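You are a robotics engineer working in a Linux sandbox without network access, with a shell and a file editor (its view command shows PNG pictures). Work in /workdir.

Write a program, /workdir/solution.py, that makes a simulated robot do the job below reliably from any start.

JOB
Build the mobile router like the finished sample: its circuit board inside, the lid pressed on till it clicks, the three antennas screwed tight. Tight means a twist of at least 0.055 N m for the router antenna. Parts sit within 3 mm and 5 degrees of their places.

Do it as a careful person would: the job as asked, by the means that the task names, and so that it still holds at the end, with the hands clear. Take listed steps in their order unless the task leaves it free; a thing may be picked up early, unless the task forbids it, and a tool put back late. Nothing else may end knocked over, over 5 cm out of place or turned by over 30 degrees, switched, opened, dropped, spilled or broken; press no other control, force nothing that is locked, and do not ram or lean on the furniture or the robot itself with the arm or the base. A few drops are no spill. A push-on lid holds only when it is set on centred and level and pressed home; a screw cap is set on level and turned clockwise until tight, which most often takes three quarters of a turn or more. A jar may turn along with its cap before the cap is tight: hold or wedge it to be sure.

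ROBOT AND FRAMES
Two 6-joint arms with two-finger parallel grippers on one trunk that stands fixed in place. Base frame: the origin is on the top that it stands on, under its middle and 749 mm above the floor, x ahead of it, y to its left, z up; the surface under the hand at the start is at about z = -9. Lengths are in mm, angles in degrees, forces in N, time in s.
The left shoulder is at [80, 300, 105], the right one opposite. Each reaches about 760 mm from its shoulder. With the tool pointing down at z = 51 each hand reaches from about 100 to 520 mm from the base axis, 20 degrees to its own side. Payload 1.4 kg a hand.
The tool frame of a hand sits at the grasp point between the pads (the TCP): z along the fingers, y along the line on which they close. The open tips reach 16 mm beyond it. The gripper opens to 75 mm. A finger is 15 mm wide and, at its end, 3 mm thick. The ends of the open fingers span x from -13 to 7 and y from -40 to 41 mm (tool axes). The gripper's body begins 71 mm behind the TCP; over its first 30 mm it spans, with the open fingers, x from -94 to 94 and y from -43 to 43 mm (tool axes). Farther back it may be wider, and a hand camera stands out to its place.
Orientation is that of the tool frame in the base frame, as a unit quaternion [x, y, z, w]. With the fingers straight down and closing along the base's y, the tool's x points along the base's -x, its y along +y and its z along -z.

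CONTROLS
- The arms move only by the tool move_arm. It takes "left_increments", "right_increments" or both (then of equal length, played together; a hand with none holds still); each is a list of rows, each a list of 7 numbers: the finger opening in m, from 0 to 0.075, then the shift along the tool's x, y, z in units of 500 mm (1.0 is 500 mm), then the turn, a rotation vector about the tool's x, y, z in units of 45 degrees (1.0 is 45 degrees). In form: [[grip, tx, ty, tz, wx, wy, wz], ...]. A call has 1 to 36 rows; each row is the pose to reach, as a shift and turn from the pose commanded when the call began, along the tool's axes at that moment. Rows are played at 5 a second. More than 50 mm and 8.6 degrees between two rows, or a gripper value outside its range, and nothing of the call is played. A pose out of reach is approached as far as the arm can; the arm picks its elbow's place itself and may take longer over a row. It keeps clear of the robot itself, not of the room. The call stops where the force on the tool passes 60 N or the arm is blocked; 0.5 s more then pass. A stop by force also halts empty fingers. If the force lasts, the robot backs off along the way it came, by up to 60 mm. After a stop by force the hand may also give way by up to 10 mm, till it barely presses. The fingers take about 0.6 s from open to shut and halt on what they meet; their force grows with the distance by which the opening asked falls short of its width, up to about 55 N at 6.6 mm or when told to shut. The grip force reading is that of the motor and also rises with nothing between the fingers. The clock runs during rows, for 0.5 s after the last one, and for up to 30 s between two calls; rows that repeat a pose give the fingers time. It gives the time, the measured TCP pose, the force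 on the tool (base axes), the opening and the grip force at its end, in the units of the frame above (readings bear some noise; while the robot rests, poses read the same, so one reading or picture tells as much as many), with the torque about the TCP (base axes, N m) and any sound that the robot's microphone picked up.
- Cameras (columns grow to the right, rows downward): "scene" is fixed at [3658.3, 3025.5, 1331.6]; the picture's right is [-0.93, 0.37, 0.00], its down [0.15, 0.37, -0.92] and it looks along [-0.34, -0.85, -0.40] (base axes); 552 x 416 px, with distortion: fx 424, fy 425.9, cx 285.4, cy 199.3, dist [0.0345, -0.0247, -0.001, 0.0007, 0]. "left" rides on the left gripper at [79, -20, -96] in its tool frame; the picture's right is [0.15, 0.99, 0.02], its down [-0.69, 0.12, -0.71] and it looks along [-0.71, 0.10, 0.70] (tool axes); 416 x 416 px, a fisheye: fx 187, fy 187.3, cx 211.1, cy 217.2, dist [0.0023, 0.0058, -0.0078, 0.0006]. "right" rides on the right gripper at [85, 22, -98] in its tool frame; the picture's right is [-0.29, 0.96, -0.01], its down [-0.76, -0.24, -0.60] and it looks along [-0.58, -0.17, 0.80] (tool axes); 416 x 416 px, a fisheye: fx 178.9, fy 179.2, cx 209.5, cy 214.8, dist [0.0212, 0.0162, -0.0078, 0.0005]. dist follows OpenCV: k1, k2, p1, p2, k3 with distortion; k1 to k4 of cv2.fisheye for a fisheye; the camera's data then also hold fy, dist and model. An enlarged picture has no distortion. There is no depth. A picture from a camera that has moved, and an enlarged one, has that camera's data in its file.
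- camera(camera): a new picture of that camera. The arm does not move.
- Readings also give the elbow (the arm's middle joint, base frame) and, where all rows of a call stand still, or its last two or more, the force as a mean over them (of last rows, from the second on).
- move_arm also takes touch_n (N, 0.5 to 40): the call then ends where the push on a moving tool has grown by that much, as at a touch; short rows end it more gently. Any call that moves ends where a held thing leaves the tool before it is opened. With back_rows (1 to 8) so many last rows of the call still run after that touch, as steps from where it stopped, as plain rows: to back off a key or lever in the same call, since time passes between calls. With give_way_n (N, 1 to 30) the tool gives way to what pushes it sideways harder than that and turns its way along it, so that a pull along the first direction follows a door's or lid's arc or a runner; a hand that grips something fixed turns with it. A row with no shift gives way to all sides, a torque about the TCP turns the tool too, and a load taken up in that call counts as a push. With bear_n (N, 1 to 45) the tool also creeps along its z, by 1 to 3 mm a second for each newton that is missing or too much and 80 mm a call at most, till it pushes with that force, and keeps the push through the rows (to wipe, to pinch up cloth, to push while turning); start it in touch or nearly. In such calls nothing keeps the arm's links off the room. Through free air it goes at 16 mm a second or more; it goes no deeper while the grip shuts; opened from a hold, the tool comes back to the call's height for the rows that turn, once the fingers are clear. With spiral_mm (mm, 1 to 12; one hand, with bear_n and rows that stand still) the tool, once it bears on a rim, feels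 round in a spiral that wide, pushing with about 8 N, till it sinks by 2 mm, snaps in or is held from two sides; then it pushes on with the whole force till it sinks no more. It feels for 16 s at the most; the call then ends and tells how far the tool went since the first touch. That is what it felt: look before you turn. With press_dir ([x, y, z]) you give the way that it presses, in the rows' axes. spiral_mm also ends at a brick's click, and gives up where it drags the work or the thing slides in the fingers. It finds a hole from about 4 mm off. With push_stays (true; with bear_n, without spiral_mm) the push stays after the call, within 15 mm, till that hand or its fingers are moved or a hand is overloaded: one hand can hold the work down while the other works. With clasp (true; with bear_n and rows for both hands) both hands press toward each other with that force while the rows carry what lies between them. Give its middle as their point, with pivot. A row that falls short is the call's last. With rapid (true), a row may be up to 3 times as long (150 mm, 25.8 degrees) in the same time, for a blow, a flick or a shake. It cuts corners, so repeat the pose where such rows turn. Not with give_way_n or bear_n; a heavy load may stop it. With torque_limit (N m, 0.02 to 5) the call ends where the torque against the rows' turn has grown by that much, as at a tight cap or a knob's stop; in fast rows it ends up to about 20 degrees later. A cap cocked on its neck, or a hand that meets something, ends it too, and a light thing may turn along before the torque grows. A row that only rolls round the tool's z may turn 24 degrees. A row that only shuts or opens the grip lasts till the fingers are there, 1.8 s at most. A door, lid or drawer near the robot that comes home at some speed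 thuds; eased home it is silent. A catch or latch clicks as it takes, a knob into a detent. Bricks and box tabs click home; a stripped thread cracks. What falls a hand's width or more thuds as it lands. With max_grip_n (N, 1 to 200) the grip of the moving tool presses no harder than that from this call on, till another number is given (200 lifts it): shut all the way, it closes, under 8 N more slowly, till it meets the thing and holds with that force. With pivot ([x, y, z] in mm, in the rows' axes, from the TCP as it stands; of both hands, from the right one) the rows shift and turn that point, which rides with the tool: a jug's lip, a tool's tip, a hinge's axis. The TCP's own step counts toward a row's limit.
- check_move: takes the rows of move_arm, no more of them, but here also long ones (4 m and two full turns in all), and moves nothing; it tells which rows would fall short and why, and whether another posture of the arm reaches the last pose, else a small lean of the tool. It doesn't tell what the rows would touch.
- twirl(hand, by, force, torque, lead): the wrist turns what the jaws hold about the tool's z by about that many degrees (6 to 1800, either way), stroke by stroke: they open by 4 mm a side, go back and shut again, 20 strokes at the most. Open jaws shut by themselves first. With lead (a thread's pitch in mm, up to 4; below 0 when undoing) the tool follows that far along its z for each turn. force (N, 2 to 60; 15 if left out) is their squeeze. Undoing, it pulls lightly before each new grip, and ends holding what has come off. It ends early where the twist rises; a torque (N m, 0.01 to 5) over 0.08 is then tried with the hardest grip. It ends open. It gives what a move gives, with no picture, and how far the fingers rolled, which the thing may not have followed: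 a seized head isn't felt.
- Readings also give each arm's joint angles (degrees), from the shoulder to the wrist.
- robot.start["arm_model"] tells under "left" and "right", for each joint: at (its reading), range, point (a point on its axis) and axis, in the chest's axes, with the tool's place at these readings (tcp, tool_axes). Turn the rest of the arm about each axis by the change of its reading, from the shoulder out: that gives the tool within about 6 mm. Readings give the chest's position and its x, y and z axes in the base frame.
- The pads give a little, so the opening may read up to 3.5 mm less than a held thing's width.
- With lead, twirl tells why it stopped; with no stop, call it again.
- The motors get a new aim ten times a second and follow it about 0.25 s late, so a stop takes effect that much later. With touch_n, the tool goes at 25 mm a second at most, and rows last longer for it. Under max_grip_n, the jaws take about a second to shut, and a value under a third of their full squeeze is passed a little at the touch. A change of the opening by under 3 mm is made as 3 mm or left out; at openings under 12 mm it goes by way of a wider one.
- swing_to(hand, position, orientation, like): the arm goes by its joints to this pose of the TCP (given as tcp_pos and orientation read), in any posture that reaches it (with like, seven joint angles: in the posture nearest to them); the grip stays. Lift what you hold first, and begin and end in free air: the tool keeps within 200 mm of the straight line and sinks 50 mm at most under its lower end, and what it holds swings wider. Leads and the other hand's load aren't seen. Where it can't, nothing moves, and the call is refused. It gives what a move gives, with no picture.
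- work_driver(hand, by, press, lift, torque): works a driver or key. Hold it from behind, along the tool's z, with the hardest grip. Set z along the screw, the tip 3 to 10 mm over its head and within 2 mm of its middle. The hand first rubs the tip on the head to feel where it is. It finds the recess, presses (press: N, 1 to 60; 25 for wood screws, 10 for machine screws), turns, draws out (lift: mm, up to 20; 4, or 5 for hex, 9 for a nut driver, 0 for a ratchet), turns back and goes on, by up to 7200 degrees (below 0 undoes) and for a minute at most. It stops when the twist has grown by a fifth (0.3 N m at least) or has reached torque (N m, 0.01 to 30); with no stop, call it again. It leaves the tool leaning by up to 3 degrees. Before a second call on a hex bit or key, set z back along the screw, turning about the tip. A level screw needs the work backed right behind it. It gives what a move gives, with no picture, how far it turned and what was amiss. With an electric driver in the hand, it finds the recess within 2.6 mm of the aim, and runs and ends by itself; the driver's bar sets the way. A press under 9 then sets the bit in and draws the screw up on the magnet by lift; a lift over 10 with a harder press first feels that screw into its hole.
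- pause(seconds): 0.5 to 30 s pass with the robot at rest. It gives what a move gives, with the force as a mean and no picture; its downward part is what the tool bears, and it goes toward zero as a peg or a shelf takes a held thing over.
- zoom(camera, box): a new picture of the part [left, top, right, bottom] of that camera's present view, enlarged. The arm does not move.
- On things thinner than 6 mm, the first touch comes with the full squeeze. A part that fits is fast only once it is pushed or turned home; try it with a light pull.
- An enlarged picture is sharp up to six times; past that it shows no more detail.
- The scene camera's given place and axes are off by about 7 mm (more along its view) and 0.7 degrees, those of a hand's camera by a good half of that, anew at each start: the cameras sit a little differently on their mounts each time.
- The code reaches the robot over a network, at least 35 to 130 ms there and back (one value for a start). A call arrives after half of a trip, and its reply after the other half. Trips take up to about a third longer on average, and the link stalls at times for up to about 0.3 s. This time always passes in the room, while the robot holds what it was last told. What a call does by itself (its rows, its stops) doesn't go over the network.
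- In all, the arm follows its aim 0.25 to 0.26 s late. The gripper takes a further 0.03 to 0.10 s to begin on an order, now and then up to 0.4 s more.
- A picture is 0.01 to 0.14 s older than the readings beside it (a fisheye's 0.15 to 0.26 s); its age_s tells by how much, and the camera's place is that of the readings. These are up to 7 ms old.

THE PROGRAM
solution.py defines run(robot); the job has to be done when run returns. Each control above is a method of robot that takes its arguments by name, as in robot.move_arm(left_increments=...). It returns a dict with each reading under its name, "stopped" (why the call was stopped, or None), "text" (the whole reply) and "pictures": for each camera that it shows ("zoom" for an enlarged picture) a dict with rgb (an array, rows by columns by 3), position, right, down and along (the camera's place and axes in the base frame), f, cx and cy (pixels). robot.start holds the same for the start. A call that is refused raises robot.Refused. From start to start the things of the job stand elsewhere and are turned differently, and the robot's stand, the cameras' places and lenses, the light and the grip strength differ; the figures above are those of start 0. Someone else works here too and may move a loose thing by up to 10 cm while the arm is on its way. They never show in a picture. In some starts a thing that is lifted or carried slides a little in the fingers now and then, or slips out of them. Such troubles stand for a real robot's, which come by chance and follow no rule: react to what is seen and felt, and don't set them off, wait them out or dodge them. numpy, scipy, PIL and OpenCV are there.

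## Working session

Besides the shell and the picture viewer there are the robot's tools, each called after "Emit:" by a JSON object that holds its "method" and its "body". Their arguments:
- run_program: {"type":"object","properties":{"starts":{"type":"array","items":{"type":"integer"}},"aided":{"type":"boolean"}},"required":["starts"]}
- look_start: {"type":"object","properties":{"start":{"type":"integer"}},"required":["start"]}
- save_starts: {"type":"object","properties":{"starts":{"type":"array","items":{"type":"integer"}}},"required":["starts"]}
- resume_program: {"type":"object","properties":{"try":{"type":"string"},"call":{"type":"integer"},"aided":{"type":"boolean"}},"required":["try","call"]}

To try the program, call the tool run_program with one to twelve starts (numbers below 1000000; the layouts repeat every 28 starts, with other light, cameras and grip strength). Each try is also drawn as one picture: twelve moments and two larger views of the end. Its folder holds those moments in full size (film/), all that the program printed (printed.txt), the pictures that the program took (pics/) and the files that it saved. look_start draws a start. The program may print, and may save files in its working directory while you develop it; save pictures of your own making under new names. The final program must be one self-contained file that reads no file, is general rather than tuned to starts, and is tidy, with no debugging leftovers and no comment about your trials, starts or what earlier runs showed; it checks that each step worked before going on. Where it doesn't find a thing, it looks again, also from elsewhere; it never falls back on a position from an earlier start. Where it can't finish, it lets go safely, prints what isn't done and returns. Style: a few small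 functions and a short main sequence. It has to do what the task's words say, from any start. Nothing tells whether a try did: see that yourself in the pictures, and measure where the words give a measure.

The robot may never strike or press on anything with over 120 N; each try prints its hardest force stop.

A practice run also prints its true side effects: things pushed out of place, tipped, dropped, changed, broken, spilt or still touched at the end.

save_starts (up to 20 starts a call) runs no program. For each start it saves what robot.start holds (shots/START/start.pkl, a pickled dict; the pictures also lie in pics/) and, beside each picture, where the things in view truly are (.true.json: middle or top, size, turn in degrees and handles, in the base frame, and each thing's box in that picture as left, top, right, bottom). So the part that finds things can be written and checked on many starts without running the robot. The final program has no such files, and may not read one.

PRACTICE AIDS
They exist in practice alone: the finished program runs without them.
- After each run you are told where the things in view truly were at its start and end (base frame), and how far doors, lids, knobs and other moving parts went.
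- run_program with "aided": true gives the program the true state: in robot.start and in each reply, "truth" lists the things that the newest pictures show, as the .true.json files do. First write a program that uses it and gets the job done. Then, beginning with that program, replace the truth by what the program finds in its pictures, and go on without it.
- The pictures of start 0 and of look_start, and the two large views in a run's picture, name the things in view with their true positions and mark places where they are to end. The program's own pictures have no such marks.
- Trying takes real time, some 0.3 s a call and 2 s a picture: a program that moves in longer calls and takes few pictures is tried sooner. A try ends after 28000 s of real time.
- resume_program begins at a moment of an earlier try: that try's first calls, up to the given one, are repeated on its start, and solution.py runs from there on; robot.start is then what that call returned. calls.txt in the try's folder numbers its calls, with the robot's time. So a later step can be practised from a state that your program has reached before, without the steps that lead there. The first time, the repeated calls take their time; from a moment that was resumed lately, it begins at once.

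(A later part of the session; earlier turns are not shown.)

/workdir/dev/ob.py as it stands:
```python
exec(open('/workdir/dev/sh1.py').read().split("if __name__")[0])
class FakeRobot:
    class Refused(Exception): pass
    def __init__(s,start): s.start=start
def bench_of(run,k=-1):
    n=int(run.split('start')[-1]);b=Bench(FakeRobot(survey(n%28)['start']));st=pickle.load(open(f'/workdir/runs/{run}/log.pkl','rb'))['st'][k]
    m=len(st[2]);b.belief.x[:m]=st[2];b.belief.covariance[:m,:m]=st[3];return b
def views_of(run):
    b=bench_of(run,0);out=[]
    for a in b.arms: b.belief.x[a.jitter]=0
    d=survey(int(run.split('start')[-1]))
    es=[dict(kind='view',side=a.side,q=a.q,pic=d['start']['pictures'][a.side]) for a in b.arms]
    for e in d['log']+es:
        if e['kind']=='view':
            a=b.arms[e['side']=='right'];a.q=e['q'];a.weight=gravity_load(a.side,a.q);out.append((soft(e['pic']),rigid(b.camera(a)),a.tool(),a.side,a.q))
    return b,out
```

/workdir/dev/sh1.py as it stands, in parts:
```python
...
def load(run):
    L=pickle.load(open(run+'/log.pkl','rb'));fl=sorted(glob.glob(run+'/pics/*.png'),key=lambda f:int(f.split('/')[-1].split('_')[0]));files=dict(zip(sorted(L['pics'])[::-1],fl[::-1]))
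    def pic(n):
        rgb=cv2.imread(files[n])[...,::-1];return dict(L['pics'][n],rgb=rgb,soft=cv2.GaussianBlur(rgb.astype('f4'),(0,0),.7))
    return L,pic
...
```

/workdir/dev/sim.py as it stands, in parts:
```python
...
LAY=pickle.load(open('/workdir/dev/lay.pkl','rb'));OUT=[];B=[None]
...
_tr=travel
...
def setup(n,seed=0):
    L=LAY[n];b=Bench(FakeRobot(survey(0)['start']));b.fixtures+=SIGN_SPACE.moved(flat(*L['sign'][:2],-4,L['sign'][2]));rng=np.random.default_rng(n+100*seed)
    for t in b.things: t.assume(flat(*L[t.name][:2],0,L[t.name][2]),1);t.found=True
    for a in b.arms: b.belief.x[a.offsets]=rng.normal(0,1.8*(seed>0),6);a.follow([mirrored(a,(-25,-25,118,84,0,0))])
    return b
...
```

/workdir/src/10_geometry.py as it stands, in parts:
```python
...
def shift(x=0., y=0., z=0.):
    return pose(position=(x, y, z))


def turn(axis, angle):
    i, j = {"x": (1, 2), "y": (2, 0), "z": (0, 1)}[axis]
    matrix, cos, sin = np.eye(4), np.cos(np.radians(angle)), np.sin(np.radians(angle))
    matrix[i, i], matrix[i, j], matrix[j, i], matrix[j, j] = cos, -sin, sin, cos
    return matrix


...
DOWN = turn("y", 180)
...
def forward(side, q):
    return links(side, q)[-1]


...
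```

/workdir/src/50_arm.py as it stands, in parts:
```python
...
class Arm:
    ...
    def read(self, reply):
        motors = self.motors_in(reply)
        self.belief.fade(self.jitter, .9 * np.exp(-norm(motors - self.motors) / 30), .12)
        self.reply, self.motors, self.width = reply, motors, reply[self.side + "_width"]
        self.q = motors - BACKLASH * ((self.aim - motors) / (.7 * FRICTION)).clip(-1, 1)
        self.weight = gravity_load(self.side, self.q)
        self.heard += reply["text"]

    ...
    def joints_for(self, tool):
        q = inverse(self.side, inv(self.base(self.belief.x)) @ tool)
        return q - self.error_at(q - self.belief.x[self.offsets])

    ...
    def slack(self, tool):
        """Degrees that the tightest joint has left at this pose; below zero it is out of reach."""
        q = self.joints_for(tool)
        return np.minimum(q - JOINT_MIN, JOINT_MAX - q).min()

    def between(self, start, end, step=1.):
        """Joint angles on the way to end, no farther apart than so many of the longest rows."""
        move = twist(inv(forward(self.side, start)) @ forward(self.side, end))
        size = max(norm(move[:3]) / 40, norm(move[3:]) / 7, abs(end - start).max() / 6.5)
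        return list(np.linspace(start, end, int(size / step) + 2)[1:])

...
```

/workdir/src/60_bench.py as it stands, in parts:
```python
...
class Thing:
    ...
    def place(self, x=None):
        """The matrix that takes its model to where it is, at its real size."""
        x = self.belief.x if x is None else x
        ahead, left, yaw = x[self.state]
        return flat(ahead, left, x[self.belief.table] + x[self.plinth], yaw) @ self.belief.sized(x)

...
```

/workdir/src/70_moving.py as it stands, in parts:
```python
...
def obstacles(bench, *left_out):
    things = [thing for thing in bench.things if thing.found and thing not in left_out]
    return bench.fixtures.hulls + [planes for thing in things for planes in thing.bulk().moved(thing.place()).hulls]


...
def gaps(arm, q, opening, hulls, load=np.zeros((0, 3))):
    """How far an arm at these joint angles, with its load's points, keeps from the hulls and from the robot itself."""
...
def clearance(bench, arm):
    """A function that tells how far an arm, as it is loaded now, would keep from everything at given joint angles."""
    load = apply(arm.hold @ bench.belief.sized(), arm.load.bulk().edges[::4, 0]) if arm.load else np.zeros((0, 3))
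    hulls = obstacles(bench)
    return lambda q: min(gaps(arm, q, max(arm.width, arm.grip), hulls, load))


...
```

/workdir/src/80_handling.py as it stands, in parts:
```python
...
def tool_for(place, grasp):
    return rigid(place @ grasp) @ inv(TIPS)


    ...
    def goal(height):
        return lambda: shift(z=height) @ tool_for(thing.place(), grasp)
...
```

```bash
cd /workdir && cat src/20_shapes.py src/40_belief.py src/60_bench.py
```

```text
# ---------------------------------------------------------------- outline models

class Shape:
    """Points on a solid's edges, and its convex pieces, which hide what lies behind them."""

    def __init__(self, edges=(), hulls=()):
        self.edges = np.reshape(edges, (-1, 5, 3))  # point, direction, two face normals, colour key
        self.hulls = list(hulls)

    def __add__(self, other):
        return Shape(np.r_[self.edges, other.edges], self.hulls + other.hulls)

    def moved(self, matrix):
        edges = self.edges.copy()
        edges[:, 0], edges[:, 1:4] = apply(matrix, edges[:, 0]), unit(edges[:, 1:4] @ matrix[:3, :3].T)
        hulls = [planes @ inv(matrix) for planes in self.hulls]
        return Shape(edges, [planes / norm(planes[:, :3], axis=1, keepdims=True) for planes in hulls])


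def joined(shapes):
    return sum(shapes, Shape())


def rectangle(x, y, length, width, z):
    return np.array([[x + a * length / 2, y + b * width / 2, z] for a, b in ((-1, -1), (1, -1), (1, 1), (-1, 1))])


def loft(rings, key, hole=False, solid=True, gap=3.):
    """The solid (or the hole) between stacked polygons, with an edge point every gap mm."""
    rings = np.array(rings, float)
    following = np.roll(rings, -1, 1)
    sides = unit(np.cross(following[:-1] - rings[:-1], rings[1:] - rings[:-1])) * (-1 if hole else 1)
    top = np.broadcast_to([0., 0, 1], rings[:1].shape)
    faces = np.r_[-top, sides, top]
    segments = [(rings[i, j], following[i, j], faces[i, j], faces[i + 1, j]) for i, j in np.ndindex(rings.shape[:2])]
    segments += [(rings[i, j], rings[i + 1, j], sides[i, j - 1], sides[i, j]) for i, j in np.ndindex(sides.shape[:2])
                 if rings[i + 1, j, 2] - rings[i, j, 2] > gap]
    edges = []
    for a, b, first, second in segments:
        count = max(1, int(norm(b - a) / gap))
        edges += [(a + (b - a) * (k + .5) / count, unit(b - a), first, second, key) for k in range(count)]
    if hole or not solid:
        return Shape(edges)
    return Shape(edges, [np.unique(ConvexHull(rings.reshape(-1, 3)).equations.round(4), axis=0)])


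def box(x, y, length, width, low, high, key, **options):
    return loft([rectangle(x, y, length, width, z) for z in (low, high)], key, **options)


def mark(x, y, length, width, z, key, **options):
    return box(x, y, length, width, z, z + .01, key, solid=False, **options)


def rod(x, y, profile, key, corners=16, **options):
    angles = np.arange(corners) * 2 * np.pi / corners
    rings = [np.c_[x + radius * np.cos(angles), y + radius * np.sin(angles), [z] * corners] for radius, z in profile]
    return loft(rings, key, **options)


# Colour keys: weights on log RGB that come out higher inside an edge than outside it.
LIGHT, GREEN, GREY = np.array([.2, .35, .45]), np.array([-1., 1, 0]), np.array([-1, .3, .7])
BRASS, WOOD, BLACK = np.array([.8, .5, -1]), np.array([.3, .4, .3]), np.array([-1.2, 0, .7])

STUDS = [(-42, 14), (0, 14), (42, 14)]
SOCKETS = [(-45, 0), (0, 0), (45, 0)]
SHELL = mark(0, 0, 124, 58, 12, GREY + .3 * LIGHT) + mark(0, 0, 118.2, 52, 12, -LIGHT)
PINS = joined(rod(x, y, [(3, 6), (3, 37.2), (2, 39)], BRASS) for x, y in STUDS)
BOARD = joined([box(0, 0, 112, 46, 0, 1.8, GREEN), box(0, -8, 28, 22, 1.8, 17, .5 * LIGHT - .7 * GREEN),
                box(-39, -8, 22, 20, 1.8, 5.5, -GREEN)]
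               + [rod(x, y, [(4, 0), (4, 1.8)], GREEN, 12, hole=True) for x, y in STUDS]
               + [box(x, y, 9, 7, 1.8, 3.3, (.2, -1, 0)) for x in (28.6, 43.6) for y in (-2.5, -14.5)])
LID = joined([box(0, 0, 124, 58, 0, 18, LIGHT)]
             + [rod(x, y, [(4, 16), (4, 18)], LIGHT, 12, hole=True) for x, y in STUDS]
             + [mark(15 + 5 * i, -12, 2, 18, 18, -LIGHT, gap=6) for i in range(8)]
             + [mark(x, -18, 4, 4, 18, (-1, .3, 0), gap=2) for x in (-50, -41, -32)])
HOLDER = box(0, 0, 130, 40, 0, 24, WOOD)
ANTENNA = joined([rod(0, 0, [(6.97, 0), (6.97, 11)], BRASS, 24),
                  rod(0, 0, [(6.97, 11), (6.97, 70.6), (5.5, 81), (4.7, 82)], BLACK, 24, gap=5)])
SIGN = joined([box(0, 0, 322, 112, 0, 5, GREY, gap=8),
               box(0, 0, 434, 3, -153, 153, LIGHT, gap=16).moved(shift(0, 5, 231) @ turn("x", 12))]
              + [rod(x, -6, [(6, 5), (6, 231)], BLACK - LIGHT, 4, gap=8) for x in (-121, 121)])


def space(x, y, z, gap=999):
    """A box to keep clear of, given by its extent along each axis."""
    return box(np.mean(x), np.mean(y), np.ptp(x), np.ptp(y), *z, LIGHT, gap=gap)


SIGN_SPACE = joined([space((-165, 165), (-60, 60), (0, 6)), space((-230, 230), (-36, 60), (0, 400)),
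                     space((-480, 480), (60, 400), (0, 160))])
FIXTURES = joined([rod(0, 0, [(50, -10), (50, 45)], LIGHT), space((-18, 18), (-18, 18), (45, 700))]
                  + [space((24, 96), (y - 100, y + 100), (-10, 20)) for y in (-300, 300)]
                  + [rod(60, y, [(45, 20), (45, 150)], LIGHT, gap=999) for y in (-300, 300)])


def finger(sign):
    sections = (-40, 7, -53, 2.5, 19.6), (-11.5, 7, -28.8, .75, 7.7), (0, 6.8, -18.5, 0, 5.7), (16, 6.9, -4, -.1, 2.9)
    shape = loft([rectangle((front + back) / 2, sign * (inner + outer) / 2, front - back, outer - inner, z)
                  for z, front, back, inner, outer in sections], (-1, 0, .9), gap=1.5)
    return Shape(shape.edges[shape.edges[:, 0, 2] > -39.9], shape.hulls)


FINGERS = {sign: finger(sign) for sign in (-1, 1)}


def fingers(opening):
    return joined(shape.moved(shift(y=sign * opening / 2)) for sign, shape in FINGERS.items())


def antennas(places, z):
    return joined(ANTENNA.moved(shift(x, y, z)) for x, y in places)


LYING = shift(-41, 0, 7) @ turn("y", 90)  # an antenna that has fallen over
PALM = box(-55, 0, 80, 120, -140, -62, LIGHT)
BOARD_SEAT, LID_SEAT, ANTENNA_SEAT, SOCKET_SEAT, STUD_TOP = 6, 12, 30, 4, 39
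SAMPLE = LID.moved(shift(z=LID_SEAT)) + antennas(STUDS, ANTENNA_SEAT)


# ---------------------------------------------------------------- what is known, and how well

class Belief:
    """A Kalman filter over the arms' errors, the parts' places and size, and the table's height."""

    def __init__(self):
        self.x, self.covariance = np.zeros(0), np.zeros((0, 0))
        self.scale, self.table = self.add([1, -4.5], [.04, 4])

    def add(self, means, doubts):
        self.x = np.r_[self.x, means]
        self.covariance = block_diag(self.covariance, np.diag(np.square(doubts)))
        return np.arange(len(self.x) - len(means), len(self.x))

    def loosen(self, indices, doubts):
        self.covariance[indices, indices] += np.square(doubts)

    def forget(self, indices, means, doubts):
        self.x[indices] = means
        self.covariance[indices] = self.covariance[:, indices] = 0
        self.loosen(indices, doubts)

    def fade(self, indices, share, doubt):
        """Keeps only a share of what was known about errors that wander within doubt."""
        self.x[indices] *= share
        self.covariance[indices] *= share
        self.covariance[:, indices] *= share
        self.loosen(indices, doubt * np.sqrt(1 - share**2))

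    def doubt(self, predict):
        """How far off a predicted pose may be in each of its freedoms."""
        back = inv(predict(self.x))
        jacobian = derivative(lambda x: twist(back @ predict(x)), self.x)
        return np.sqrt(np.diag(jacobian @ self.covariance @ jacobian.T))

    def update(self, predict, found, limit=40):
        """Takes in a fitted pose, unless it is too great a surprise."""
        back, x = inv(found.pose), self.x
        depth = np.r_[.004 * back[:3, 3], 0, 0, 0]
        noise = found.covariance / 2 + np.outer(depth, depth) + np.diag(np.square([.1, .1, .15, .2, .2, .12]))
        for _ in range(3):
            jacobian = derivative(lambda state: twist(back @ predict(state)), x)
            surprise = jacobian @ (x - self.x) - twist(back @ predict(x))
            weight = inv(jacobian @ self.covariance @ jacobian.T + noise)
            gain = self.covariance @ jacobian.T @ weight
            x = self.x + gain @ surprise
        if surprise @ weight @ surprise > limit:
            return False
        kept = np.eye(len(x)) - gain @ jacobian
        self.x, self.covariance = x, kept @ self.covariance @ kept.T + gain @ noise @ gain.T
        return True

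    def sized(self, x=None):
        """The matrix that takes a part's model to its real size."""
        return pose(np.eye(3) * (self.x if x is None else x)[self.scale])


# ---------------------------------------------------------------- finding and measuring things

class Thing:
    """Something on the table. Its face (length, width, height, colour key) is what a search looks for."""

    def __init__(self, belief, name, shape, face, plinth=0):
        self.belief, self.name, self.shape, self.face = belief, name, shape, face
        *self.state, self.plinth = belief.add([0, 0, 0, plinth], [0, 0, 0, plinth / 4])
        self.found = False

    def place(self, x=None):
        """The matrix that takes its model to where it is, at its real size."""
        x = self.belief.x if x is None else x
        ahead, left, yaw = x[self.state]
        return flat(ahead, left, x[self.belief.table] + x[self.plinth], yaw) @ self.belief.sized(x)

    def bulk(self):
        length, width, height, key = self.face
        return self.shape + box(0, 0, length, width, 0, min(height, 10), key)

    def assume(self, place, doubt):
        self.belief.forget(self.state, [*place[:2, 3], heading(place[:, 0])], [doubt, doubt, doubt])


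def mirrored(arm, q):
    """Joint angles given for the right arm, for either arm."""
    return np.array(q, float) * ([-1, 1, 1, 1, -1, -1] if arm.side == "left" else 1)


class Bench:
    """The two arms and the things before them."""

    def __init__(self, robot):
        self.belief = belief = Belief()
        self.arms = [Arm(robot, side, belief) for side in ("left", "right")]
        self.sample = Thing(belief, "sample", SAMPLE, (124, 58, 48, LIGHT), plinth=25)
        self.router = Thing(belief, "shell", SHELL + PINS, (124, 58, 10, GREY))
        self.board = Thing(belief, "board", BOARD, (112, 46, 2, GREEN))
        self.lid = Thing(belief, "lid", LID, (124, 58, 14, LIGHT))
        self.holder = Thing(belief, "holder", HOLDER + antennas(SOCKETS, SOCKET_SEAT), (130, 40, 20, WOOD))
        self.antenna = Thing(belief, "antenna", ANTENNA, (9, 9, 9, BLACK))
        self.stray = Thing(belief, "fallen antenna", ANTENNA.moved(LYING), (82, 14, 7, BLACK - LIGHT))
        self.sockets, self.studs = list(SOCKETS), []  # where antennas stand, in the holder and on the router
        self.things = [self.sample, self.board, self.lid, self.holder, self.router]
        self.fixtures = FIXTURES

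    def carrier(self, thing):
        return next((arm for arm in self.arms if arm.load is thing), None)

    def clicked(self):
        return any(sound in arm.heard for arm in self.arms for sound in ("snap", "click"))

    def camera(self, arm, x=None):
        """The matrix from a camera's frame, in the models' units, to the base frame."""
        return arm.tool(x) @ arm.eye(x) @ self.belief.sized(x)

    def held(self, arm):
        """The matrix that takes the model of an arm's load to where it is."""
        return arm.tool() @ arm.hold @ self.belief.sized()

    def hand(self, arm):
        """The pieces of a hand, and its load, in its camera's frame."""
        pieces = [PALM, *(shape.moved(shift(y=sign * arm.width / 2)) for sign, shape in FINGERS.items())]
        pieces += [arm.load.shape.moved(arm.hold @ self.belief.sized())] if arm.load else []
        return [piece.moved(inv(arm.eye() @ self.belief.sized())) for piece in pieces]

    def blockers(self, arm, thing):
        """What may hide a thing from this arm's camera."""
        others = [other for other in self.things if other.found and other is not thing]
        shapes = [other.shape.moved(inv(self.camera(arm)) @ other.place()) for other in others]
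        return joined(shapes + self.hand(arm)[:3 if arm.load is thing else 4]).hulls

    def calibrate_camera(self, arm):
        """Finds how the camera sits on the hand, from its view of the fingers."""
        for opening in (20, 75):
            arm.set_grip(opening)
            shape, at = fingers(arm.width), inv(arm.eye())
            picture = arm.picture(apply(at, shape.edges[shape.edges[:, 0, 2] > -25, 0]), 10)
            found = max((fit(picture, Shape(shape.edges), at @ shift(x, y), [3, 3, 3, .4, .4, .4])
                         for x in (-4, 0, 4) for y in (-5, -2.5, 0, 2.5, 5)), key=lambda result: result.points)
            if found.score > .4:
                self.belief.update(lambda x: inv(arm.eye(x)), found)

    def in_sight(self, arm, thing):
        at = inv(self.camera(arm)) @ thing.place()
        central = unit(at[:3, 3])[2] > .72 and norm(at[:3, 3]) < 480
        return central and Outline(arm.lens, thing.shape, at, self.blockers(arm, thing)).share > .8

    def view(self, arm, thing):
        """A thing's pose in a camera's frame, as a function of the belief's state."""
        return lambda x: inv(self.camera(arm, x)) @ thing.place(x)

    def look(self, arm, thing, widely=False):
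        """Measures a thing in an enlarged picture; False if it isn't where it was believed to be."""
        predict, blockers = self.view(arm, thing), self.blockers(arm, thing)
        at, doubt = predict(self.belief.x), self.belief.doubt(predict) + widely * np.array([8, 8, 0, 0, 0, 4])
        spans = np.minimum(2.5 * doubt + [2, 2, 0, 0, 0, 0], [30, 30, 12, 0, 0, 10])
        picture = arm.picture(apply(at, thing.shape.edges[:, 0]), 4 + 180 * spans.max() / norm(at[:3, 3]))
        if arm.load:
            blank_out(picture, self.hand(arm)[-1])
        doubt = 3 * doubt + [2, 2, 1, .5, .5, 1]
        found = fit(picture, thing.shape, at, doubt, blockers, (5, 4, 3, 2, 2))
        in_view = widely or Outline(picture, thing.shape, at, blockers).share > .7
        if in_view:
            swept = fit(picture, thing.shape, sweep(picture, thing.shape, at, spans, blockers), doubt, blockers)
            found = swept if swept.score > found.score + .05 else found
        if found.score < .55 or found.points < 15:
            return False
        self.belief.loosen(thing.state, .1)
        if self.belief.update(predict, found):
            return True
        self.belief.loosen(thing.state, 15 * in_view)
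        return self.belief.update(predict, found)

    def measure(self, arm, shape, place, spans, thing):
        """Fits a shape, which belongs to thing, in all six freedoms; gives its place and the fit's score."""
        camera, blockers = self.camera(arm), self.blockers(arm, thing)
        at = inv(camera) @ place
        picture = arm.picture(apply(at, shape.edges[:, 0]), 12)
        found = fit(picture, shape, at, np.add(spans, .5), blockers)
        if found.score < .8:
            swept = fit(picture, shape, sweep(picture, shape, at, spans, blockers), np.add(spans, .5), blockers)
            found = max(found, swept, key=lambda result: result.score)
        return camera @ found.pose, found.score

    def spot(self, arm, picture, thing):
        """Seeks a thing all over a fisheye picture, and checks the likely places in enlarged ones."""
        camera, table, blockers = self.camera(arm), self.belief.x[self.belief.table], self.blockers(arm, thing)
        fits = []
        for place in rectangles([(picture, camera)], thing.face, table):
            thing.assume(place, 50)
            start = sweep(picture, thing.shape, inv(camera) @ thing.place(), (7.5, 7.5, 0, 0, 0, 4), blockers)
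            fits.append(fit(picture, thing.shape, start, (8, 8, 12, 2, 2, 5), blockers, (5, 4, 3, 2, 2)))
        for found in sorted(fits, key=lambda result: -result.score)[:2]:
            thing.assume(camera @ found.pose, 50)
            taken = any(other.found and norm((other.place() - thing.place())[:2, 3]) < 45 for other in self.things)
            if found.score > .45 and unit(found.pose[:3, 3])[2] > .6 and not taken:
                thing.found = not (thing is self.lid and has_antennas(picture, found.pose, blockers))
                thing.found = thing.found and self.confirm(arm, thing, found.pose, blockers)
            if thing.found:
                return

    def confirm(self, arm, thing, at, blockers):
        """Checks in an enlarged picture that a thing is there, and which way round."""
        starts = [at, at @ turn("z", 180)]
        picture = arm.picture(np.concatenate([apply(start, thing.shape.edges[:, 0]) for start in starts]), 8)
        starts = [sweep(picture, thing.shape, start, (5, 5, 5, 0, 0, 2.5), blockers) for start in starts]
        found = max((fit(picture, thing.shape, start, (6, 6, 7, 3.5, 3.5, 4), blockers) for start in starts),
                    key=lambda result: result.score)
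        thing.assume(self.camera(arm) @ found.pose, 50)
        return found.score > .55 and found.points > 40 and self.belief.update(self.view(arm, thing), found)

    def scan(self, arm):
        """Looks for all that is missing from where the arm is, and measures what else is in sight."""
        picture = arm.picture()
        for piece in self.hand(arm):
            blank_out(picture, piece)
        for thing in self.things:
            if not thing.found and not self.carrier(thing):
                self.spot(arm, picture, thing)
            elif thing.found and self.in_sight(arm, thing):
                self.look(arm, thing)
        return picture

    def find_sign(self, views):
        """Adds the sign that leans over the table, with what stands behind it, to the fixtures."""
        def score(place):
            fits = [fit(picture, SIGN, inv(camera) @ place, (10, 10, 3, .5, .5, 2), (), (5, 3, 2)) for picture, camera in views]
            return np.mean([found.score for found in fits])
        places = rectangles(views, (322, 112, 4, GREY), self.belief.x[self.belief.table])
        places = [place for place in places if place[:2, 1] @ place[:2, 3] > 250]
        if places:
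            self.fixtures += SIGN_SPACE.moved(max(places, key=score))


def has_antennas(picture, lid, blockers):
    outline = Outline(picture, antennas(STUDS, ANTENNA_SEAT - LID_SEAT), lid, blockers)
    if len(outline.edges) < 12:
        return False
    offsets, clarity = outline.offsets(3)
    return np.mean(clarity * (abs(offsets) < 1.5)) > .4
```

```bash
cd /workdir && cat src/30_fitting.py dev/log.py dev/sim.py tools/sim.sh tools/mk.sh
```

```text
# ---------------------------------------------------------------- fitting outlines to pictures

Fit = namedtuple("Fit", "pose score points covariance")


def project(picture, points):
    """Pixels of points given in the camera's frame."""
    focal, centre = np.array([picture["f"], picture.get("fy", picture["f"])]), (picture["cx"], picture["cy"])
    if picture.get("model") != "fisheye":
        return centre + focal * points[..., :2] / points[..., 2:].clip(1)
    radius = norm(points[..., :2], axis=-1, keepdims=True) + 1e-9
    angle = np.arctan2(radius, points[..., 2:]).clip(0, 1.4)
    return centre + focal * points[..., :2] / radius * angle * np.polyval([*picture["dist"][::-1], 1], angle**2)


def in_frame(picture, pixels):
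    if picture.get("model") == "fisheye":
        return norm(pixels - 207.5, axis=-1) < 200
    return (abs(pixels - 207.5) < 203).all(-1)


def sample(image, pixels):
    pixels = pixels.astype("f4")
    return cv2.remap(image, pixels[..., 0], pixels[..., 1], cv2.INTER_LINEAR, borderMode=cv2.BORDER_REPLICATE)


def blank_out(picture, shape):
    """Takes a shape, given in the camera's frame, out of a picture."""
    outline = cv2.convexHull(project(picture, shape.edges[:, 0]).clip(-2000, 2000).astype("i4"))
    covered = cv2.fillConvexPoly(np.zeros(picture["soft"].shape[:2], "u1"), outline, 1)
    picture["soft"][cv2.dilate(covered, np.ones((3, 3))) > 0] = np.nan


def hidden(points, eye, hulls):
    result = np.zeros(len(points), bool)
    for planes in hulls:
        rate = (eye - points) @ planes[:, :3].T + 1e-9
        crossing = -(points @ planes[:, :3].T + planes[:, 3] + .25) / rate
        result |= np.where(rate < 0, crossing, 0).max(1).clip(0) < np.where(rate > 0, crossing, 1).min(1)
    return result


class Outline:
    """What one picture should show of a shape at a given pose in the camera's frame."""

    def __init__(self, picture, shape, at, blockers=()):
        self.picture, self.at = picture, at
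        eye, edges = inv(at)[:3, 3], shape.edges
        facing = np.einsum("nij,nj->ni", edges[:, 2:4], eye - edges[:, 0])
        edges = edges[facing.prod(1) < 0]
        points = apply(at, edges[:, 0])
        covered = hidden(edges[:, 0], eye, shape.hulls) | hidden(points, np.zeros(3), blockers)
        self.edges = edges[in_frame(picture, project(picture, points)) & ~covered]
        self.share = len(self.edges) / max(len(edges), 1)
        self.pixels = project(picture, apply(at, self.edges[:, 0]))
        self.along = unit(self.flow(self.edges[:, 1]))
        self.outward = self.along[:, ::-1] * [1, -1]
        self.outward *= np.sign((self.flow(self.edges[:, 2] + self.edges[:, 3]) * self.outward).sum(1))[:, None]
        motions = [*np.eye(3), *(np.cross(np.radians(axis), self.edges[:, 0]) for axis in np.eye(3))]
        self.jacobian = np.stack([(self.flow(motion) * self.outward).sum(1) for motion in motions], 1)

    def flow(self, motion):
        return (project(self.picture, apply(self.at, self.edges[:, 0] + .01 * motion)) - self.pixels) * 100

    def profiles(self, reach):
        """Keyed contrast and plain sharpness across each edge point, out to reach pixels either way."""
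        line = self.pixels[:, None] + np.arange(-reach - 2, reach + 3)[:, None] * self.outward[:, None]
        colour = np.mean([sample(self.picture["soft"], line + k * self.along[:, None]) for k in (-1, 0, 1)], 0)
        keyed = (np.log(colour + 12) * self.edges[:, None, 4]).sum(2)
        return np.nan_to_num([keyed[:, :-4] - keyed[:, 4:], norm(colour[:, 1:-3] - colour[:, 3:-1], axis=2)])

    def offsets(self, reach):
        """How far out the picture has each edge point, and how clear it is (0 to 1)."""
        contrast, sharpness = self.profiles(reach + 1)
        before, here, after = sharpness[:, :-2], sharpness[:, 1:-1], sharpness[:, 2:]
        contrast = np.where((here >= before) & (here > after), contrast[:, 1:-1], 0).clip(0)
        steps = np.arange(-reach, reach + 1)
        best = np.arange(len(here)), ((contrast * here)**.33 * np.exp(-.5 * (steps / reach)**2)).argmax(1)
        fraction = (before - after)[best] / ((before - 2 * here + after)[best] - 1e-9)
        return steps[best[1]] + fraction.clip(-1, 1) / 2, ((contrast[best] - .04) / .1).clip(0, 1)


def sweep(picture, shape, at, spans, blockers=()):
    """The best pose on a grid that spans so much either way in each of the six freedoms."""
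    outline = Outline(picture, shape, at, blockers)
    if len(outline.edges) < 12:
        return at
    axes = [np.linspace(-span, span, 2 * int(span / step) + 1) if span >= step else [0]
            for span, step in zip(spans, (1.5, 1.5, 4, 3, 3, 2))]
    grid = np.stack(np.meshgrid(*axes), -1).reshape(-1, 6)
    moves = grid @ outline.jacobian[::2].T
    reach = int(abs(moves).max()) + 2
    width = 2 * int(abs(outline.jacobian[:, :2]).mean() * 1.5) + 3
    contrast = outline.profiles(reach)[0][::2].clip(0, .25)
    contrast = cv2.blur(cv2.dilate(contrast, np.ones((1, width))), (width, 1))
    scores = contrast[np.arange(len(contrast)), (moves + reach + .5).astype(int)].sum(1)
    return at @ from_twist(grid[scores.argmax()])


def fit(picture, shape, at, doubt, blockers=(), reaches=(10, 8, 6, 4, 3, 2, 2)):
    """Draws a shape onto the picture's edges; doubt is how far off it may be in each freedom."""
    start, prior = at, np.diag(1 / np.square(doubt))
    for reach in reaches:
        outline = Outline(picture, shape, at, blockers)
        if len(outline.edges) < 12:
            return Fit(start, 0., 0, inv(prior))
        (offsets, clarity), jacobian, step = outline.offsets(reach), outline.jacobian, np.zeros(6)
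        pull = prior @ twist(inv(at) @ start)
        for spread in reach * np.array([.44, .44, .22, .22, .22, .22]):
            weight = clarity / (1 + ((offsets - jacobian @ step) / spread)**2)**2 / (8 * spread**2)
            information = jacobian.T @ (jacobian * weight[:, None]) + prior
            step = solve(information, jacobian.T @ (weight * offsets) + pull)
        at = at @ from_twist(step)
    matched = clarity * (abs(offsets - jacobian @ step) < np.clip(.4 * picture["f"] / norm(at[:3, 3]), 1.2, 2))
    return Fit(at, matched.mean(), matched.sum(), inv(information))


def rectangles(views, face, table):
    """The likeliest places of a level rectangle, whose face gives length, width, height and key."""
    (length, width, height, key), cell = face, 3.
    x, y = np.mgrid[-60:750:cell, -570:570:cell]
    slopes = []
    for picture, camera in views:
        pixels = project(picture, apply(inv(camera), np.stack([x, y, np.full(x.shape, table + height)], -1)))
        keyed = cv2.GaussianBlur(np.log(sample(picture["soft"], pixels) + 12) @ np.float32(key), (0, 0), 1.1)
        seen = in_frame(picture, pixels) & (np.hypot(x - camera[0, 3], y - camera[1, 3]) < 330 + length)
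        slopes.append(np.stack(np.gradient(np.where(seen, keyed, np.nan)), -1).clip(-.1, .1))
    slope = np.nansum(slopes, 0) / np.isfinite(slopes).sum(0).clip(1 + len(views) // 4).astype("f4")
    yaws, scores = np.arange(0, 180, 930 / max(length, 124)), []
    for yaw in yaws:
        sides = []
        for quarter, (out, along) in enumerate([(length, width), (width, length)] * 2):
            axes = turn("z", yaw + 90 * quarter)[:2, :2].astype("f4")
            edge = (slope @ -axes[:, 0]).clip(-.02, .08)
            probes = [axes @ (out / 2, along * share) / cell for share in np.linspace(-.42, .42, int(along / 12))]
            sides.append(sum(np.roll(edge, -probe.round().astype(int), (0, 1)) for probe in probes) / len(probes))
        scores.append(np.mean(sides, 0) + .5 * np.min(sides, 0))
    best, places = np.max(scores, 0) * (x > 20), []
    for _ in range(3):
        peak = np.unravel_index(best.argmax(), best.shape)
        if best[peak] > .015:
            places.append(flat(x[peak], y[peak], table, yaws[np.argmax([score[peak] for score in scores])]))
        best[np.hypot(x - x[peak], y - y[peak]) < 35] = 0
    return [place @ turn("z", flip) for place in places for flip in (0, 180)]


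# ---- development logging
import pickle,time as _time
np.set_printoptions(linewidth=200,suppress=True,precision=2)
_LOG=open('log.txt','w');_FITS=[];_N=[0];_PICS={};_TRUTH={};_OBS=[];_MOV=[];_ST=[]
_play0=Arm.play
def _play(s,aims,**k):
    q,a=s.q.copy(),s.aim.copy();r=_play0(s,aims,**k);_MOV.append(dict(n=_N[0],side=s.side,q0=q,a0=a,aims=np.array(aims),q=s.q.copy()));return r
Arm.play=_play
def log(*a): print(_N[0],*' '.join(map(str,a)).replace('[ ','[').split(' ') if 'Traceback' in str(a[0]) else ' '.join(map(str,a)).replace('[ ','[').split(),file=_LOG,flush=True)
class _Robot:
    def __init__(s,r):
        s.r=r;s.start=r.start;s.Refused=r.Refused
        if r.start.get('time',1)>0:
            for h in('left','right'):
                t=s.pause(seconds=.5);t=s.swing_to(hand=h,position=t[h+'_tcp_pos'],orientation=t[h+'_orientation'])
            s.start=dict(s.pause(seconds=.5),pictures={h:s.camera(camera=h)['pictures'][h] for h in('left','right')})
    def __getattr__(s,k):
        def f(**a):
            _N[0]+=1;r=getattr(s.r,k)(**a)
            for p in r.get('pictures',{}).values(): p['n']=_N[0];_PICS[_N[0]]=p
            if r.get('truth'):
                for t in r['truth']: _TRUTH[t['name']]=[u for u in r['truth'] if u['name']==t['name']]
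            x=[l for l in r['text'].split('\n') if l and not l.startswith(('left_','right_','chest','time','head pan','left joints','right joints'))]
            if x and k not in('zoom','camera'): log(k,r.get('time'),x)
            return r
        return f
_fit0=fit;_LAST=[None]
def fit(picture,shape,at,doubt,blockers=(),*a,**k):
    r=_fit0(picture,shape,at,doubt,blockers,*a,**k);_LAST[0]=r
    if picture.get('model')!='fisheye':
        o=Outline(picture,shape,r.pose,blockers)
        if len(o.edges)>1:
            d,w=o.offsets(2);_FITS.append((picture['n'],o.pixels.astype('f4'),(abs(d)<1.2)&(w>.3),r.score,r.pose,at))
    return r
_look0=Bench.look
def _look(s,arm,thing,*a,**k):
    before=s.belief.x[thing.state].copy();ok=_look0(s,arm,thing,*a,**k);r=_LAST[0];x=s.belief.x
    _OBS.append(dict(n=_N[0],side=arm.side,q=arm.q.copy(),motors=arm.motors.copy(),aim=arm.aim.copy(),thing=thing.name,fit=tuple(r),ok=ok,mount=arm.mount,bracket=x[arm.bracket].copy(),load=bool(arm.load)))
    log('look',arm.side[0],thing.name,ok,f'{r.score:.2f}/{r.points:.0f}',x[thing.state].round().astype(int),'d',(x[thing.state]-before).round(1));return ok
Bench.look=_look
_up0=Belief.update
def _up(s,predict,found,*a,**k):
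    e=twist(inv(found.pose)@predict(s.x));ok=_up0(s,predict,found,*a,**k)
    if not ok: log('  surprise',e)
    return ok
Belief.update=_up
_me0=Bench.measure
def _me(s,arm,shape,place,*a,**k):
    r=_me0(s,arm,shape,place,*a,**k);log(f'measure {r[1]:.2f}',twist(inv(place)@r[0]).round(1));return r
Bench.measure=_me
def _wrap(name,info=lambda *a,**k:''):
    f=globals()[name]
    @functools.wraps(f)
    def g(*a,**k):
        log('>>',name,info(*a,**k))
        b=next((x for x in a if isinstance(x,Bench)),None)
        if b: _ST.append((name,_N[0],b.belief.x.copy(),b.belief.covariance.copy()))
        if name in('insert_board','tighten'): log(*[f'{t.name} {b.belief.x[t.state].round().astype(int)}' for t in b.things],'scale',b.belief.x[:2])
        try: return f(*a,**k)
        except Trouble as e:
            if not hasattr(e,'told'): log('TROUBLE',e);e.told=1
            raise
    globals()[name]=g
_names=lambda *a,**k:[getattr(x,'name',getattr(x,'side',None)) for x in a if isinstance(x,(Thing,Arm))]
for _n in ('insert_board','lay_lid_on','pick','set_down','lower_onto_studs','press_lid','make_room_to_screw','pull_antenna','set_antenna','tighten','recover','trace_antenna','put_aside','withdraw'):
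    if _n in globals(): _wrap(_n,_names)
_al0=align
def align(arm,goal,point,tol,*a):
    n=_N[0];_al0(arm,goal,point,tol,*a);log('aligned',tol,'calls',_N[0]-n,twist(inv(goal()@point)@arm.tool()@point).round(1))
_dip0=Arm.dip
def _dip(s,d,n):
    T=s.tool();_dip0(s,d,n);log(f'dip {d:.1f}',((s.tool()-T)@s.hold)[:3,3].round(1),s.reply[s.side+'_force'])
Arm.dip=_dip
_wind0=Arm.wind;_TW=[]
def _wind(s,t,n):
    r=_wind0(s,t,n);_TW.append(round(r*100));return r
Arm.wind=_wind
_stroke0=stroke
def stroke(*a):
    _TW.clear();r=_stroke0(*a);log('stroke',a[1].side[0],r,*_TW);return r
_ramp0=Arm.ramp
def _ramp(s,aim,rows):
    _ramp0(s,aim,rows)
    if rows==2: log('press',s.reply[s.side+'_force'],s.tool()[:3,3].round(1))
Arm.ramp=_ramp
def truth(name):
    for t in _TRUTH.get(name,[]): log('  TRUTH',name,t['centre'],t['yaw'],t['tilt'],t['foot_top_z'])
_run0=run
def run(robot):
    t=_time.process_time()
    try: _run0(_Robot(robot))
    except Exception as e:
        import traceback;log(traceback.format_exc());print('CRASH',repr(e)[:200])
    finally:
        log('cpu',_time.process_time()-t);pickle.dump(dict(st=_ST,obs=_OBS,mov=_MOV,truth=_TRUTH,fits=_FITS,pics={n:{k:v for k,v in p.items() if k!='rgb'} for n,p in _PICS.items()}),open('log.pkl','wb'))
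exec(open('/workdir/dev/ob.py').read())
LAY=pickle.load(open('/workdir/dev/lay.pkl','rb'));OUT=[];B=[None]
def _follow(s,path,*a,**k): s.q=s.aim=s.motors=np.array(path[-1]);s.weight=gravity_load(s.side,s.q);s.path=path
Arm.follow=_follow;Arm.relax=lambda s:0;Arm.ramp=lambda s,*a:0;Arm.regain=lambda s:0
def _sg(s,o,f=0): s.grip=o;s.width=o or s.width
Arm.set_grip=_sg;Arm.admits=lambda s,t:gaps(s,s.joints_for(t),40,FIXTURES.hulls)[1]>0
Arm.dip=lambda s,d,n:s.glide(shift(z=-d)@s.tool())
Bench.look=lambda *a,**k:True;Bench.measure=lambda s,arm,shape,place,*a:(place,1);Bench.clicked=lambda s:True;Bench.scan=lambda *a:0
def align(arm,goal,*a): arm.glide(goal())
def close_on(b,arm,grip): arm.width=grip.widths[1];arm.grip=0
def stroke(b,arm,stud,angles):
    g=np.min([gaps(arm,arm.joints_for(tool_for(b.router.place(),twirl_grasp(stud,a))),28,obstacles(b,b.router)) for a in angles],0);OUT.append(f'{arm.side[0]}{len(angles)*5}'+('!%d,%d'%tuple(g) if g.min()<5 else ''));return 0
def follow_router(*a): pass
_tr=travel
def travel(b,arm,goal):
    q=arm.q;c=clearance(b,arm);arm.width=arm.grip or arm.width;_tr(b,arm,goal);P=[q,*arm.path];g=min(c(x) for s,e in zip(P,P[1:]) for x in arm.between(s,e,.5))
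    if g<min(3,c(q)): OUT.append('TRAVEL%d(goal %d)'%(g,c(goal)))
_tk=take
def take(b,arm,thing,grasp,grip):
    if grip is not SCREW_GRIP: OUT.append('%s:%s%.1f'%(thing.name[:2],arm.side[0],ease(arm,tool_for(thing.place(),grasp),15,grip.opening,obstacles(b,thing))))
    _tk(b,arm,thing,grasp,grip)
_sd=set_down
def set_down(b,arm,place): OUT.append('>(%d,%d)'%tuple(place[:2,3]));_sd(b,arm,place)
_lo=lower_onto_studs
def lower_onto_studs(b,arm,spot,seat,m):
    e=ease(arm,rigid(b.router.place()@spot@shift(z=seat))@inv(arm.hold),30,arm.width+16,obstacles(b,b.router))
    if e<.8: OUT.append('put%.1f'%e)
    _lo(b,arm,spot,seat,m)
def setup(n,seed=0):
    L=LAY[n];b=Bench(FakeRobot(survey(0)['start']));b.fixtures+=SIGN_SPACE.moved(flat(*L['sign'][:2],-4,L['sign'][2]));rng=np.random.default_rng(n+100*seed)
    for t in b.things: t.assume(flat(*L[t.name][:2],0,L[t.name][2]),1);t.found=True
    for a in b.arms: b.belief.x[a.offsets]=rng.normal(0,1.8*(seed>0),6);a.follow([mirrored(a,(-25,-25,118,84,0,0))])
    return b
if __name__=='__main__':
  for n in eval(sys.argv[1]):
    b=setup(n,int(sys.argv[2]) if len(sys.argv)>2 else 0);OUT.clear();t=time.process_time()
    try:
        for st in [insert_board,lay_lid_on,press_lid,make_room_to_screw]+[set_antenna,tighten]*3: st(b)
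    except Trouble as e: OUT.append('TROUBLE '+str(e))
    print(n,' '.join(OUT).replace('1.0',''),'%ds'%(time.process_time()-t),flush=True)
cd /workdir; export OMP_NUM_THREADS=1 OPENBLAS_NUM_THREADS=1; python3 dev/sim.py "range(0,28,2)" $1 > /tmp/a 2>&1 & python3 dev/sim.py "range(1,28,2)" $1 > /tmp/b 2>&1; wait; sort -n /tmp/a /tmp/b
cd /workdir; cat src/*.py $@ dev/log.py > solution.py; python3 -m py_compile solution.py
```

```bash
cd /workdir && cat > /tmp/t9.py <<'E'
import sys;sys.argv=['x'];__name__='m'
exec(open('/workdir/dev/sim.py').read())
b=setup(9);print({k:np.round(v).tolist() for k,v in LAY[9].items()})
th=b.board;hulls=obstacles(b,th)
for arm in b.arms:
  for yaw in (90,-90,0,180):
    for lean,side in itertools.product((0,12,-12,25,-25,38,-38),(0,)):
        g=shift(0,-8,5.5)@turn('z',yaw)@DOWN@turn('y',lean);t=tool_for(th.place(),g)
        q=arm.joints_for(t)
        if arm.slack(t)>-12: print(arm.side[0],yaw,lean,q.round(),round(arm.slack(t)),np.round(gaps(arm,q,42,hulls)))
E
python3 /tmp/t9.py; python3 -c "
import pickle;L=pickle.load(open('/workdir/dev/lay.pkl','rb'))
for n in L: print(n,' '.join('%s(%d,%d,%d)'%(k[:2],*v[:3]) for k,v in L[n].items() if k!='sign'))"
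```

```text
{'sign': [537, -3, -90], 'sample': [381.0, 187.0, -88.0], 'board': [79.0, -164.0, -31.0], 'lid': [252.0, -50.0, 86.0], 'shell': [299.0, -229.0, 173.0], 'holder': [91.0, 1.0, -91.0]}
l -90 0 [-91.  64.  28.  86.   1.  30.] 0 [-21. -41.]
l -90 -12 [-88.  45.  62.  60.   7.  32.] 26 [ -1. -20.]
l -90 -25 [-85.  34.  84.  39.  15.  33.] 47 [  6. -17.]
l -90 -38 [-82.  26. 101.  19.  24.  32.] 58 [ 10. -15.]
l 0 0 [-84.  57.  42.  79.   1. -53.] 7 [ -2. -29.]
l 0 -12 [-88.  46.  61.  64.  -9. -56.] 22 [  1. -24.]
l 0 -25 [-92.  38.  75.  52. -21. -59.] 34 [ -7. -23.]
l 0 -38 [-97.  34.  86.  40. -34. -60.] 43 [ -6. -22.]
l 180 0 [-93.  41.  69.  67.   1. 118.] -4 [ -8. -22.]
l 180 12 [-97.  37.  80.  55. -10. 114.] 0 [ -4. -22.]
l 180 -12 [-89.  49.  54.  81.  11. 123.] -9 [  4. -22.]
l 180 25 [-102.   35.   90.   44.  -23.  111.] 3 [  6. -21.]
l 180 38 [-106.   35.   97.   34.  -36.  109.] 5 [ -8. -20.]
r 90 0 [ 77. -18. 144.  53.  -1.  18.] 21 [ -8. -20.]
r 90 12 [ 74.  -4. 137.  58.  -4.  14.] 28 [  0. -13.]
r 90 -12 [ 82. -33. 151.  50.   4.  23.] 14 [-16. -25.]
r 90 25 [ 72.  10. 129.  65.  -6.  11.] 21 [-1. -6.]
r 90 -25 [ 92. -49. 158.  49.  13.  31.] 1 [-16. -21.]
r 90 38 [ 70.  24. 121.  73.  -8.   9.] 13 [-5. -6.]
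r -90 25 [147. -56. 166.  68.  25. -92.] -7 [-36. -37.]
r 0 0 [ 63. -33. 152.  60.  -1.  94.] 13 [ -2. -24.]
r 0 12 [ 46. -29. 154.  58. -13.  76.] 11 [ -5. -23.]
r 0 -12 [ 81. -29. 149.  64.  10. 112.] 2 [  1. -23.]
r 0 25 [ 31. -18. 154.  56. -23.  59.] 11 [ -6. -25.]
r 0 38 [ 21.  -1. 152.  56. -30.  45.] 13 [ -7. -25.]
r 180 0 [ 98. -23. 147.  55.  -1. -51.] 18 [  4. -18.]
r 180 12 [107. -12. 143.  57.   7. -41.] 22 [  5. -15.]
r 180 -12 [ 85. -31. 150.  55. -12. -63.] 15 [  3. -21.]
r 180 25 [114.   2. 137.  61.  14. -33.] 25 [  6. -12.]
r 180 -25 [ 67. -34. 152.  58. -26. -82.] 13 [  2. -25.]
r 180 38 [118.  16. 132.  66.  18. -25.] 20 [  7. -12.]
r 180 -38 [  47.  -27.  153.   63.  -38. -105.] 9 [ -2. -25.]
0 sa(407,190,-91) bo(277,-19,51) li(420,-294,-87) sh(111,-151,12) ho(207,168,-123)
1 sa(372,254,-83) bo(213,-168,-164) li(408,-130,-40) sh(348,45,139) ho(86,83,-80)
2 sa(375,246,-85) bo(333,-19,96) li(384,-216,-159) sh(200,-226,110) ho(234,99,-82)
3 sa(403,240,-89) bo(269,58,50) li(335,-229,140) sh(129,92,54) ho(318,269,-70)
4 sa(388,236,-86) bo(419,71,-16) li(392,-306,-129) sh(215,-62,-148) ho(146,102,-49)
5 sa(395,273,-87) bo(166,-30,-98) li(303,-87,105) sh(269,72,-166) ho(80,107,-102)
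6 sa(390,209,-90) bo(204,-193,175) li(168,-54,-67) sh(322,-76,-55) ho(298,92,-47)
7 sa(379,240,-84) bo(359,-259,-39) li(101,-125,-163) sh(323,-31,-179) ho(256,101,-46)
8 sa(415,217,-90) bo(347,-269,45) li(158,-94,-56) sh(312,-144,-79) ho(274,115,-77)
9 sa(381,186,-87) bo(79,-164,-31) li(252,-50,86) sh(299,-229,173) ho(91,1,-91)
10 sa(403,235,-93) bo(319,-205,-149) li(165,-97,142) sh(349,9,-124) ho(230,81,-57)
11 sa(445,174,-97) bo(323,-164,-100) li(148,-3,84) sh(319,-8,-168) ho(245,147,-133)
12 sa(499,171,-45) bo(282,-86,-129) li(351,168,-28) sh(161,222,-98) ho(443,319,-117)
13 sa(395,242,-96) bo(317,52,-4) li(238,-182,169) sh(165,-44,159) ho(164,133,-109)
14 sa(438,191,-93) bo(295,-306,5) li(438,-32,119) sh(245,-64,135) ho(205,104,-69)
15 sa(385,276,-90) bo(312,-209,25) li(138,-29,72) sh(346,-31,-1) ho(272,145,-142)
16 sa(417,180,-88) bo(382,-285,-85) li(373,-23,-114) sh(194,-105,107) ho(167,138,-56)
17 sa(410,106,-89) bo(180,-334,-111) li(169,-110,107) sh(369,-104,-109) ho(174,61,-127)
18 sa(378,236,-83) bo(315,-181,-122) li(173,-173,-32) sh(208,-13,7) ho(277,207,-83)
19 sa(431,289,-89) bo(125,-98,111) li(363,88,-63) sh(300,-209,-7) ho(198,124,-35)
20 sa(428,151,-95) bo(299,-169,-61) li(114,-15,-116) sh(287,-5,161) ho(234,131,-88)
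21 sa(429,287,-85) bo(174,82,108) li(404,33,-4) sh(343,-67,-178) ho(254,114,-68)
22 sa(372,308,-83) bo(153,-51,130) li(336,-178,23) sh(271,78,19) ho(158,100,-95)
23 sa(397,255,-87) bo(219,-224,-73) li(327,-269,-78) sh(300,-11,-125) ho(246,187,-94)
24 sa(394,130,-92) bo(331,-334,-31) li(279,-35,109) sh(147,-124,-107) ho(192,129,-117)
25 sa(373,112,-86) bo(337,-367,126) li(314,-125,-37) sh(140,6,26) ho(266,85,-92)
26 sa(395,182,-85) bo(360,-195,11) li(160,-148,-19) sh(241,-26,28) ho(266,158,-85)
27 sa(409,180,-82) bo(384,-240,80) li(250,-127,34) sh(315,13,-71) ho(109,58,-53)
```

```bash
cd /workdir && cat > /tmp/t24.py <<'E'
import sys;n=int(sys.argv[1]);sys.argv=['x'];__name__='m'
exec(open('/workdir/dev/sim.py').read())
def travel(b,arm,goal):
    q=arm.q;c=clearance(b,arm);arm.width=arm.grip or arm.width;_tr(b,arm,goal);P=[q,*arm.path];X=[x for s,e in zip(P,P[1:]) for x in arm.between(s,e,.5)];x=min(X,key=c)
    if c(x)<min(3,c(q)):
        print(arm.side,'from',q.round(),'to',goal.round(),'worst',x.round(),np.round(gaps(arm,x,30,obstacles(b))),forward(arm.side,x)[:3,3].round(),b.belief.x[b.router.state].round(),len(P))
b=setup(n)
for st in [insert_board,lay_lid_on,press_lid,make_room_to_screw]+[set_antenna,tighten]*3: st(b)
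print(OUT)
E
python3 /tmp/t24.py 24; python3 /tmp/t24.py 16;  python3 /tmp/t24.py 25
```

```text
left from [-86.  21.  76.  82.   1.  66.] to [ -73.   13.   81.   84.    1. -111.] worst [-77.  16.  80.  83.   1. -57.] [-17. -12.] [ 96. -24. 157.] [ 160.  -24. -167.] 3
['bo:r1.0', 'li:r1.0', 'sh:r1.0', '>(160,-24)', 'ho:l1.0', 'l240!1,7', 'ho:l1.0', 'l235', 'ho:l1.0', 'l235']
left from [-83.  22.  75.  82.   1.  65.] to [ -70.   15.   79.   84.    1. -107.] worst [-74.  17.  78.  84.   1. -53.] [-3.  2.] [114. -24. 157.] [184. -48.  17.] 3
['bo:r1.0', 'li:l1.0', 'sh:l1.0', '>(184,-48)', 'ho:l1.0', 'l235', 'ho:l1.0', 'l235', 'ho:l1.0', 'l235']
left from [-82.  22.  74.  82.   1.  57.] to [ -69.   13.   82.   84.    1. -110.] worst [-73.  16.  79.  83.   1. -55.] [-2.  4.] [116. -21. 156.] [160.   0.  86.] 3
['sh:l1.0', '>(160,0)', 'bo:r1.0', 'li:r1.0', 'sh:l1.0', '>(160,0)', 'ho:l1.0', 'l240', 'ho:l1.0', 'l235', 'ho:l1.0', 'l235']
```

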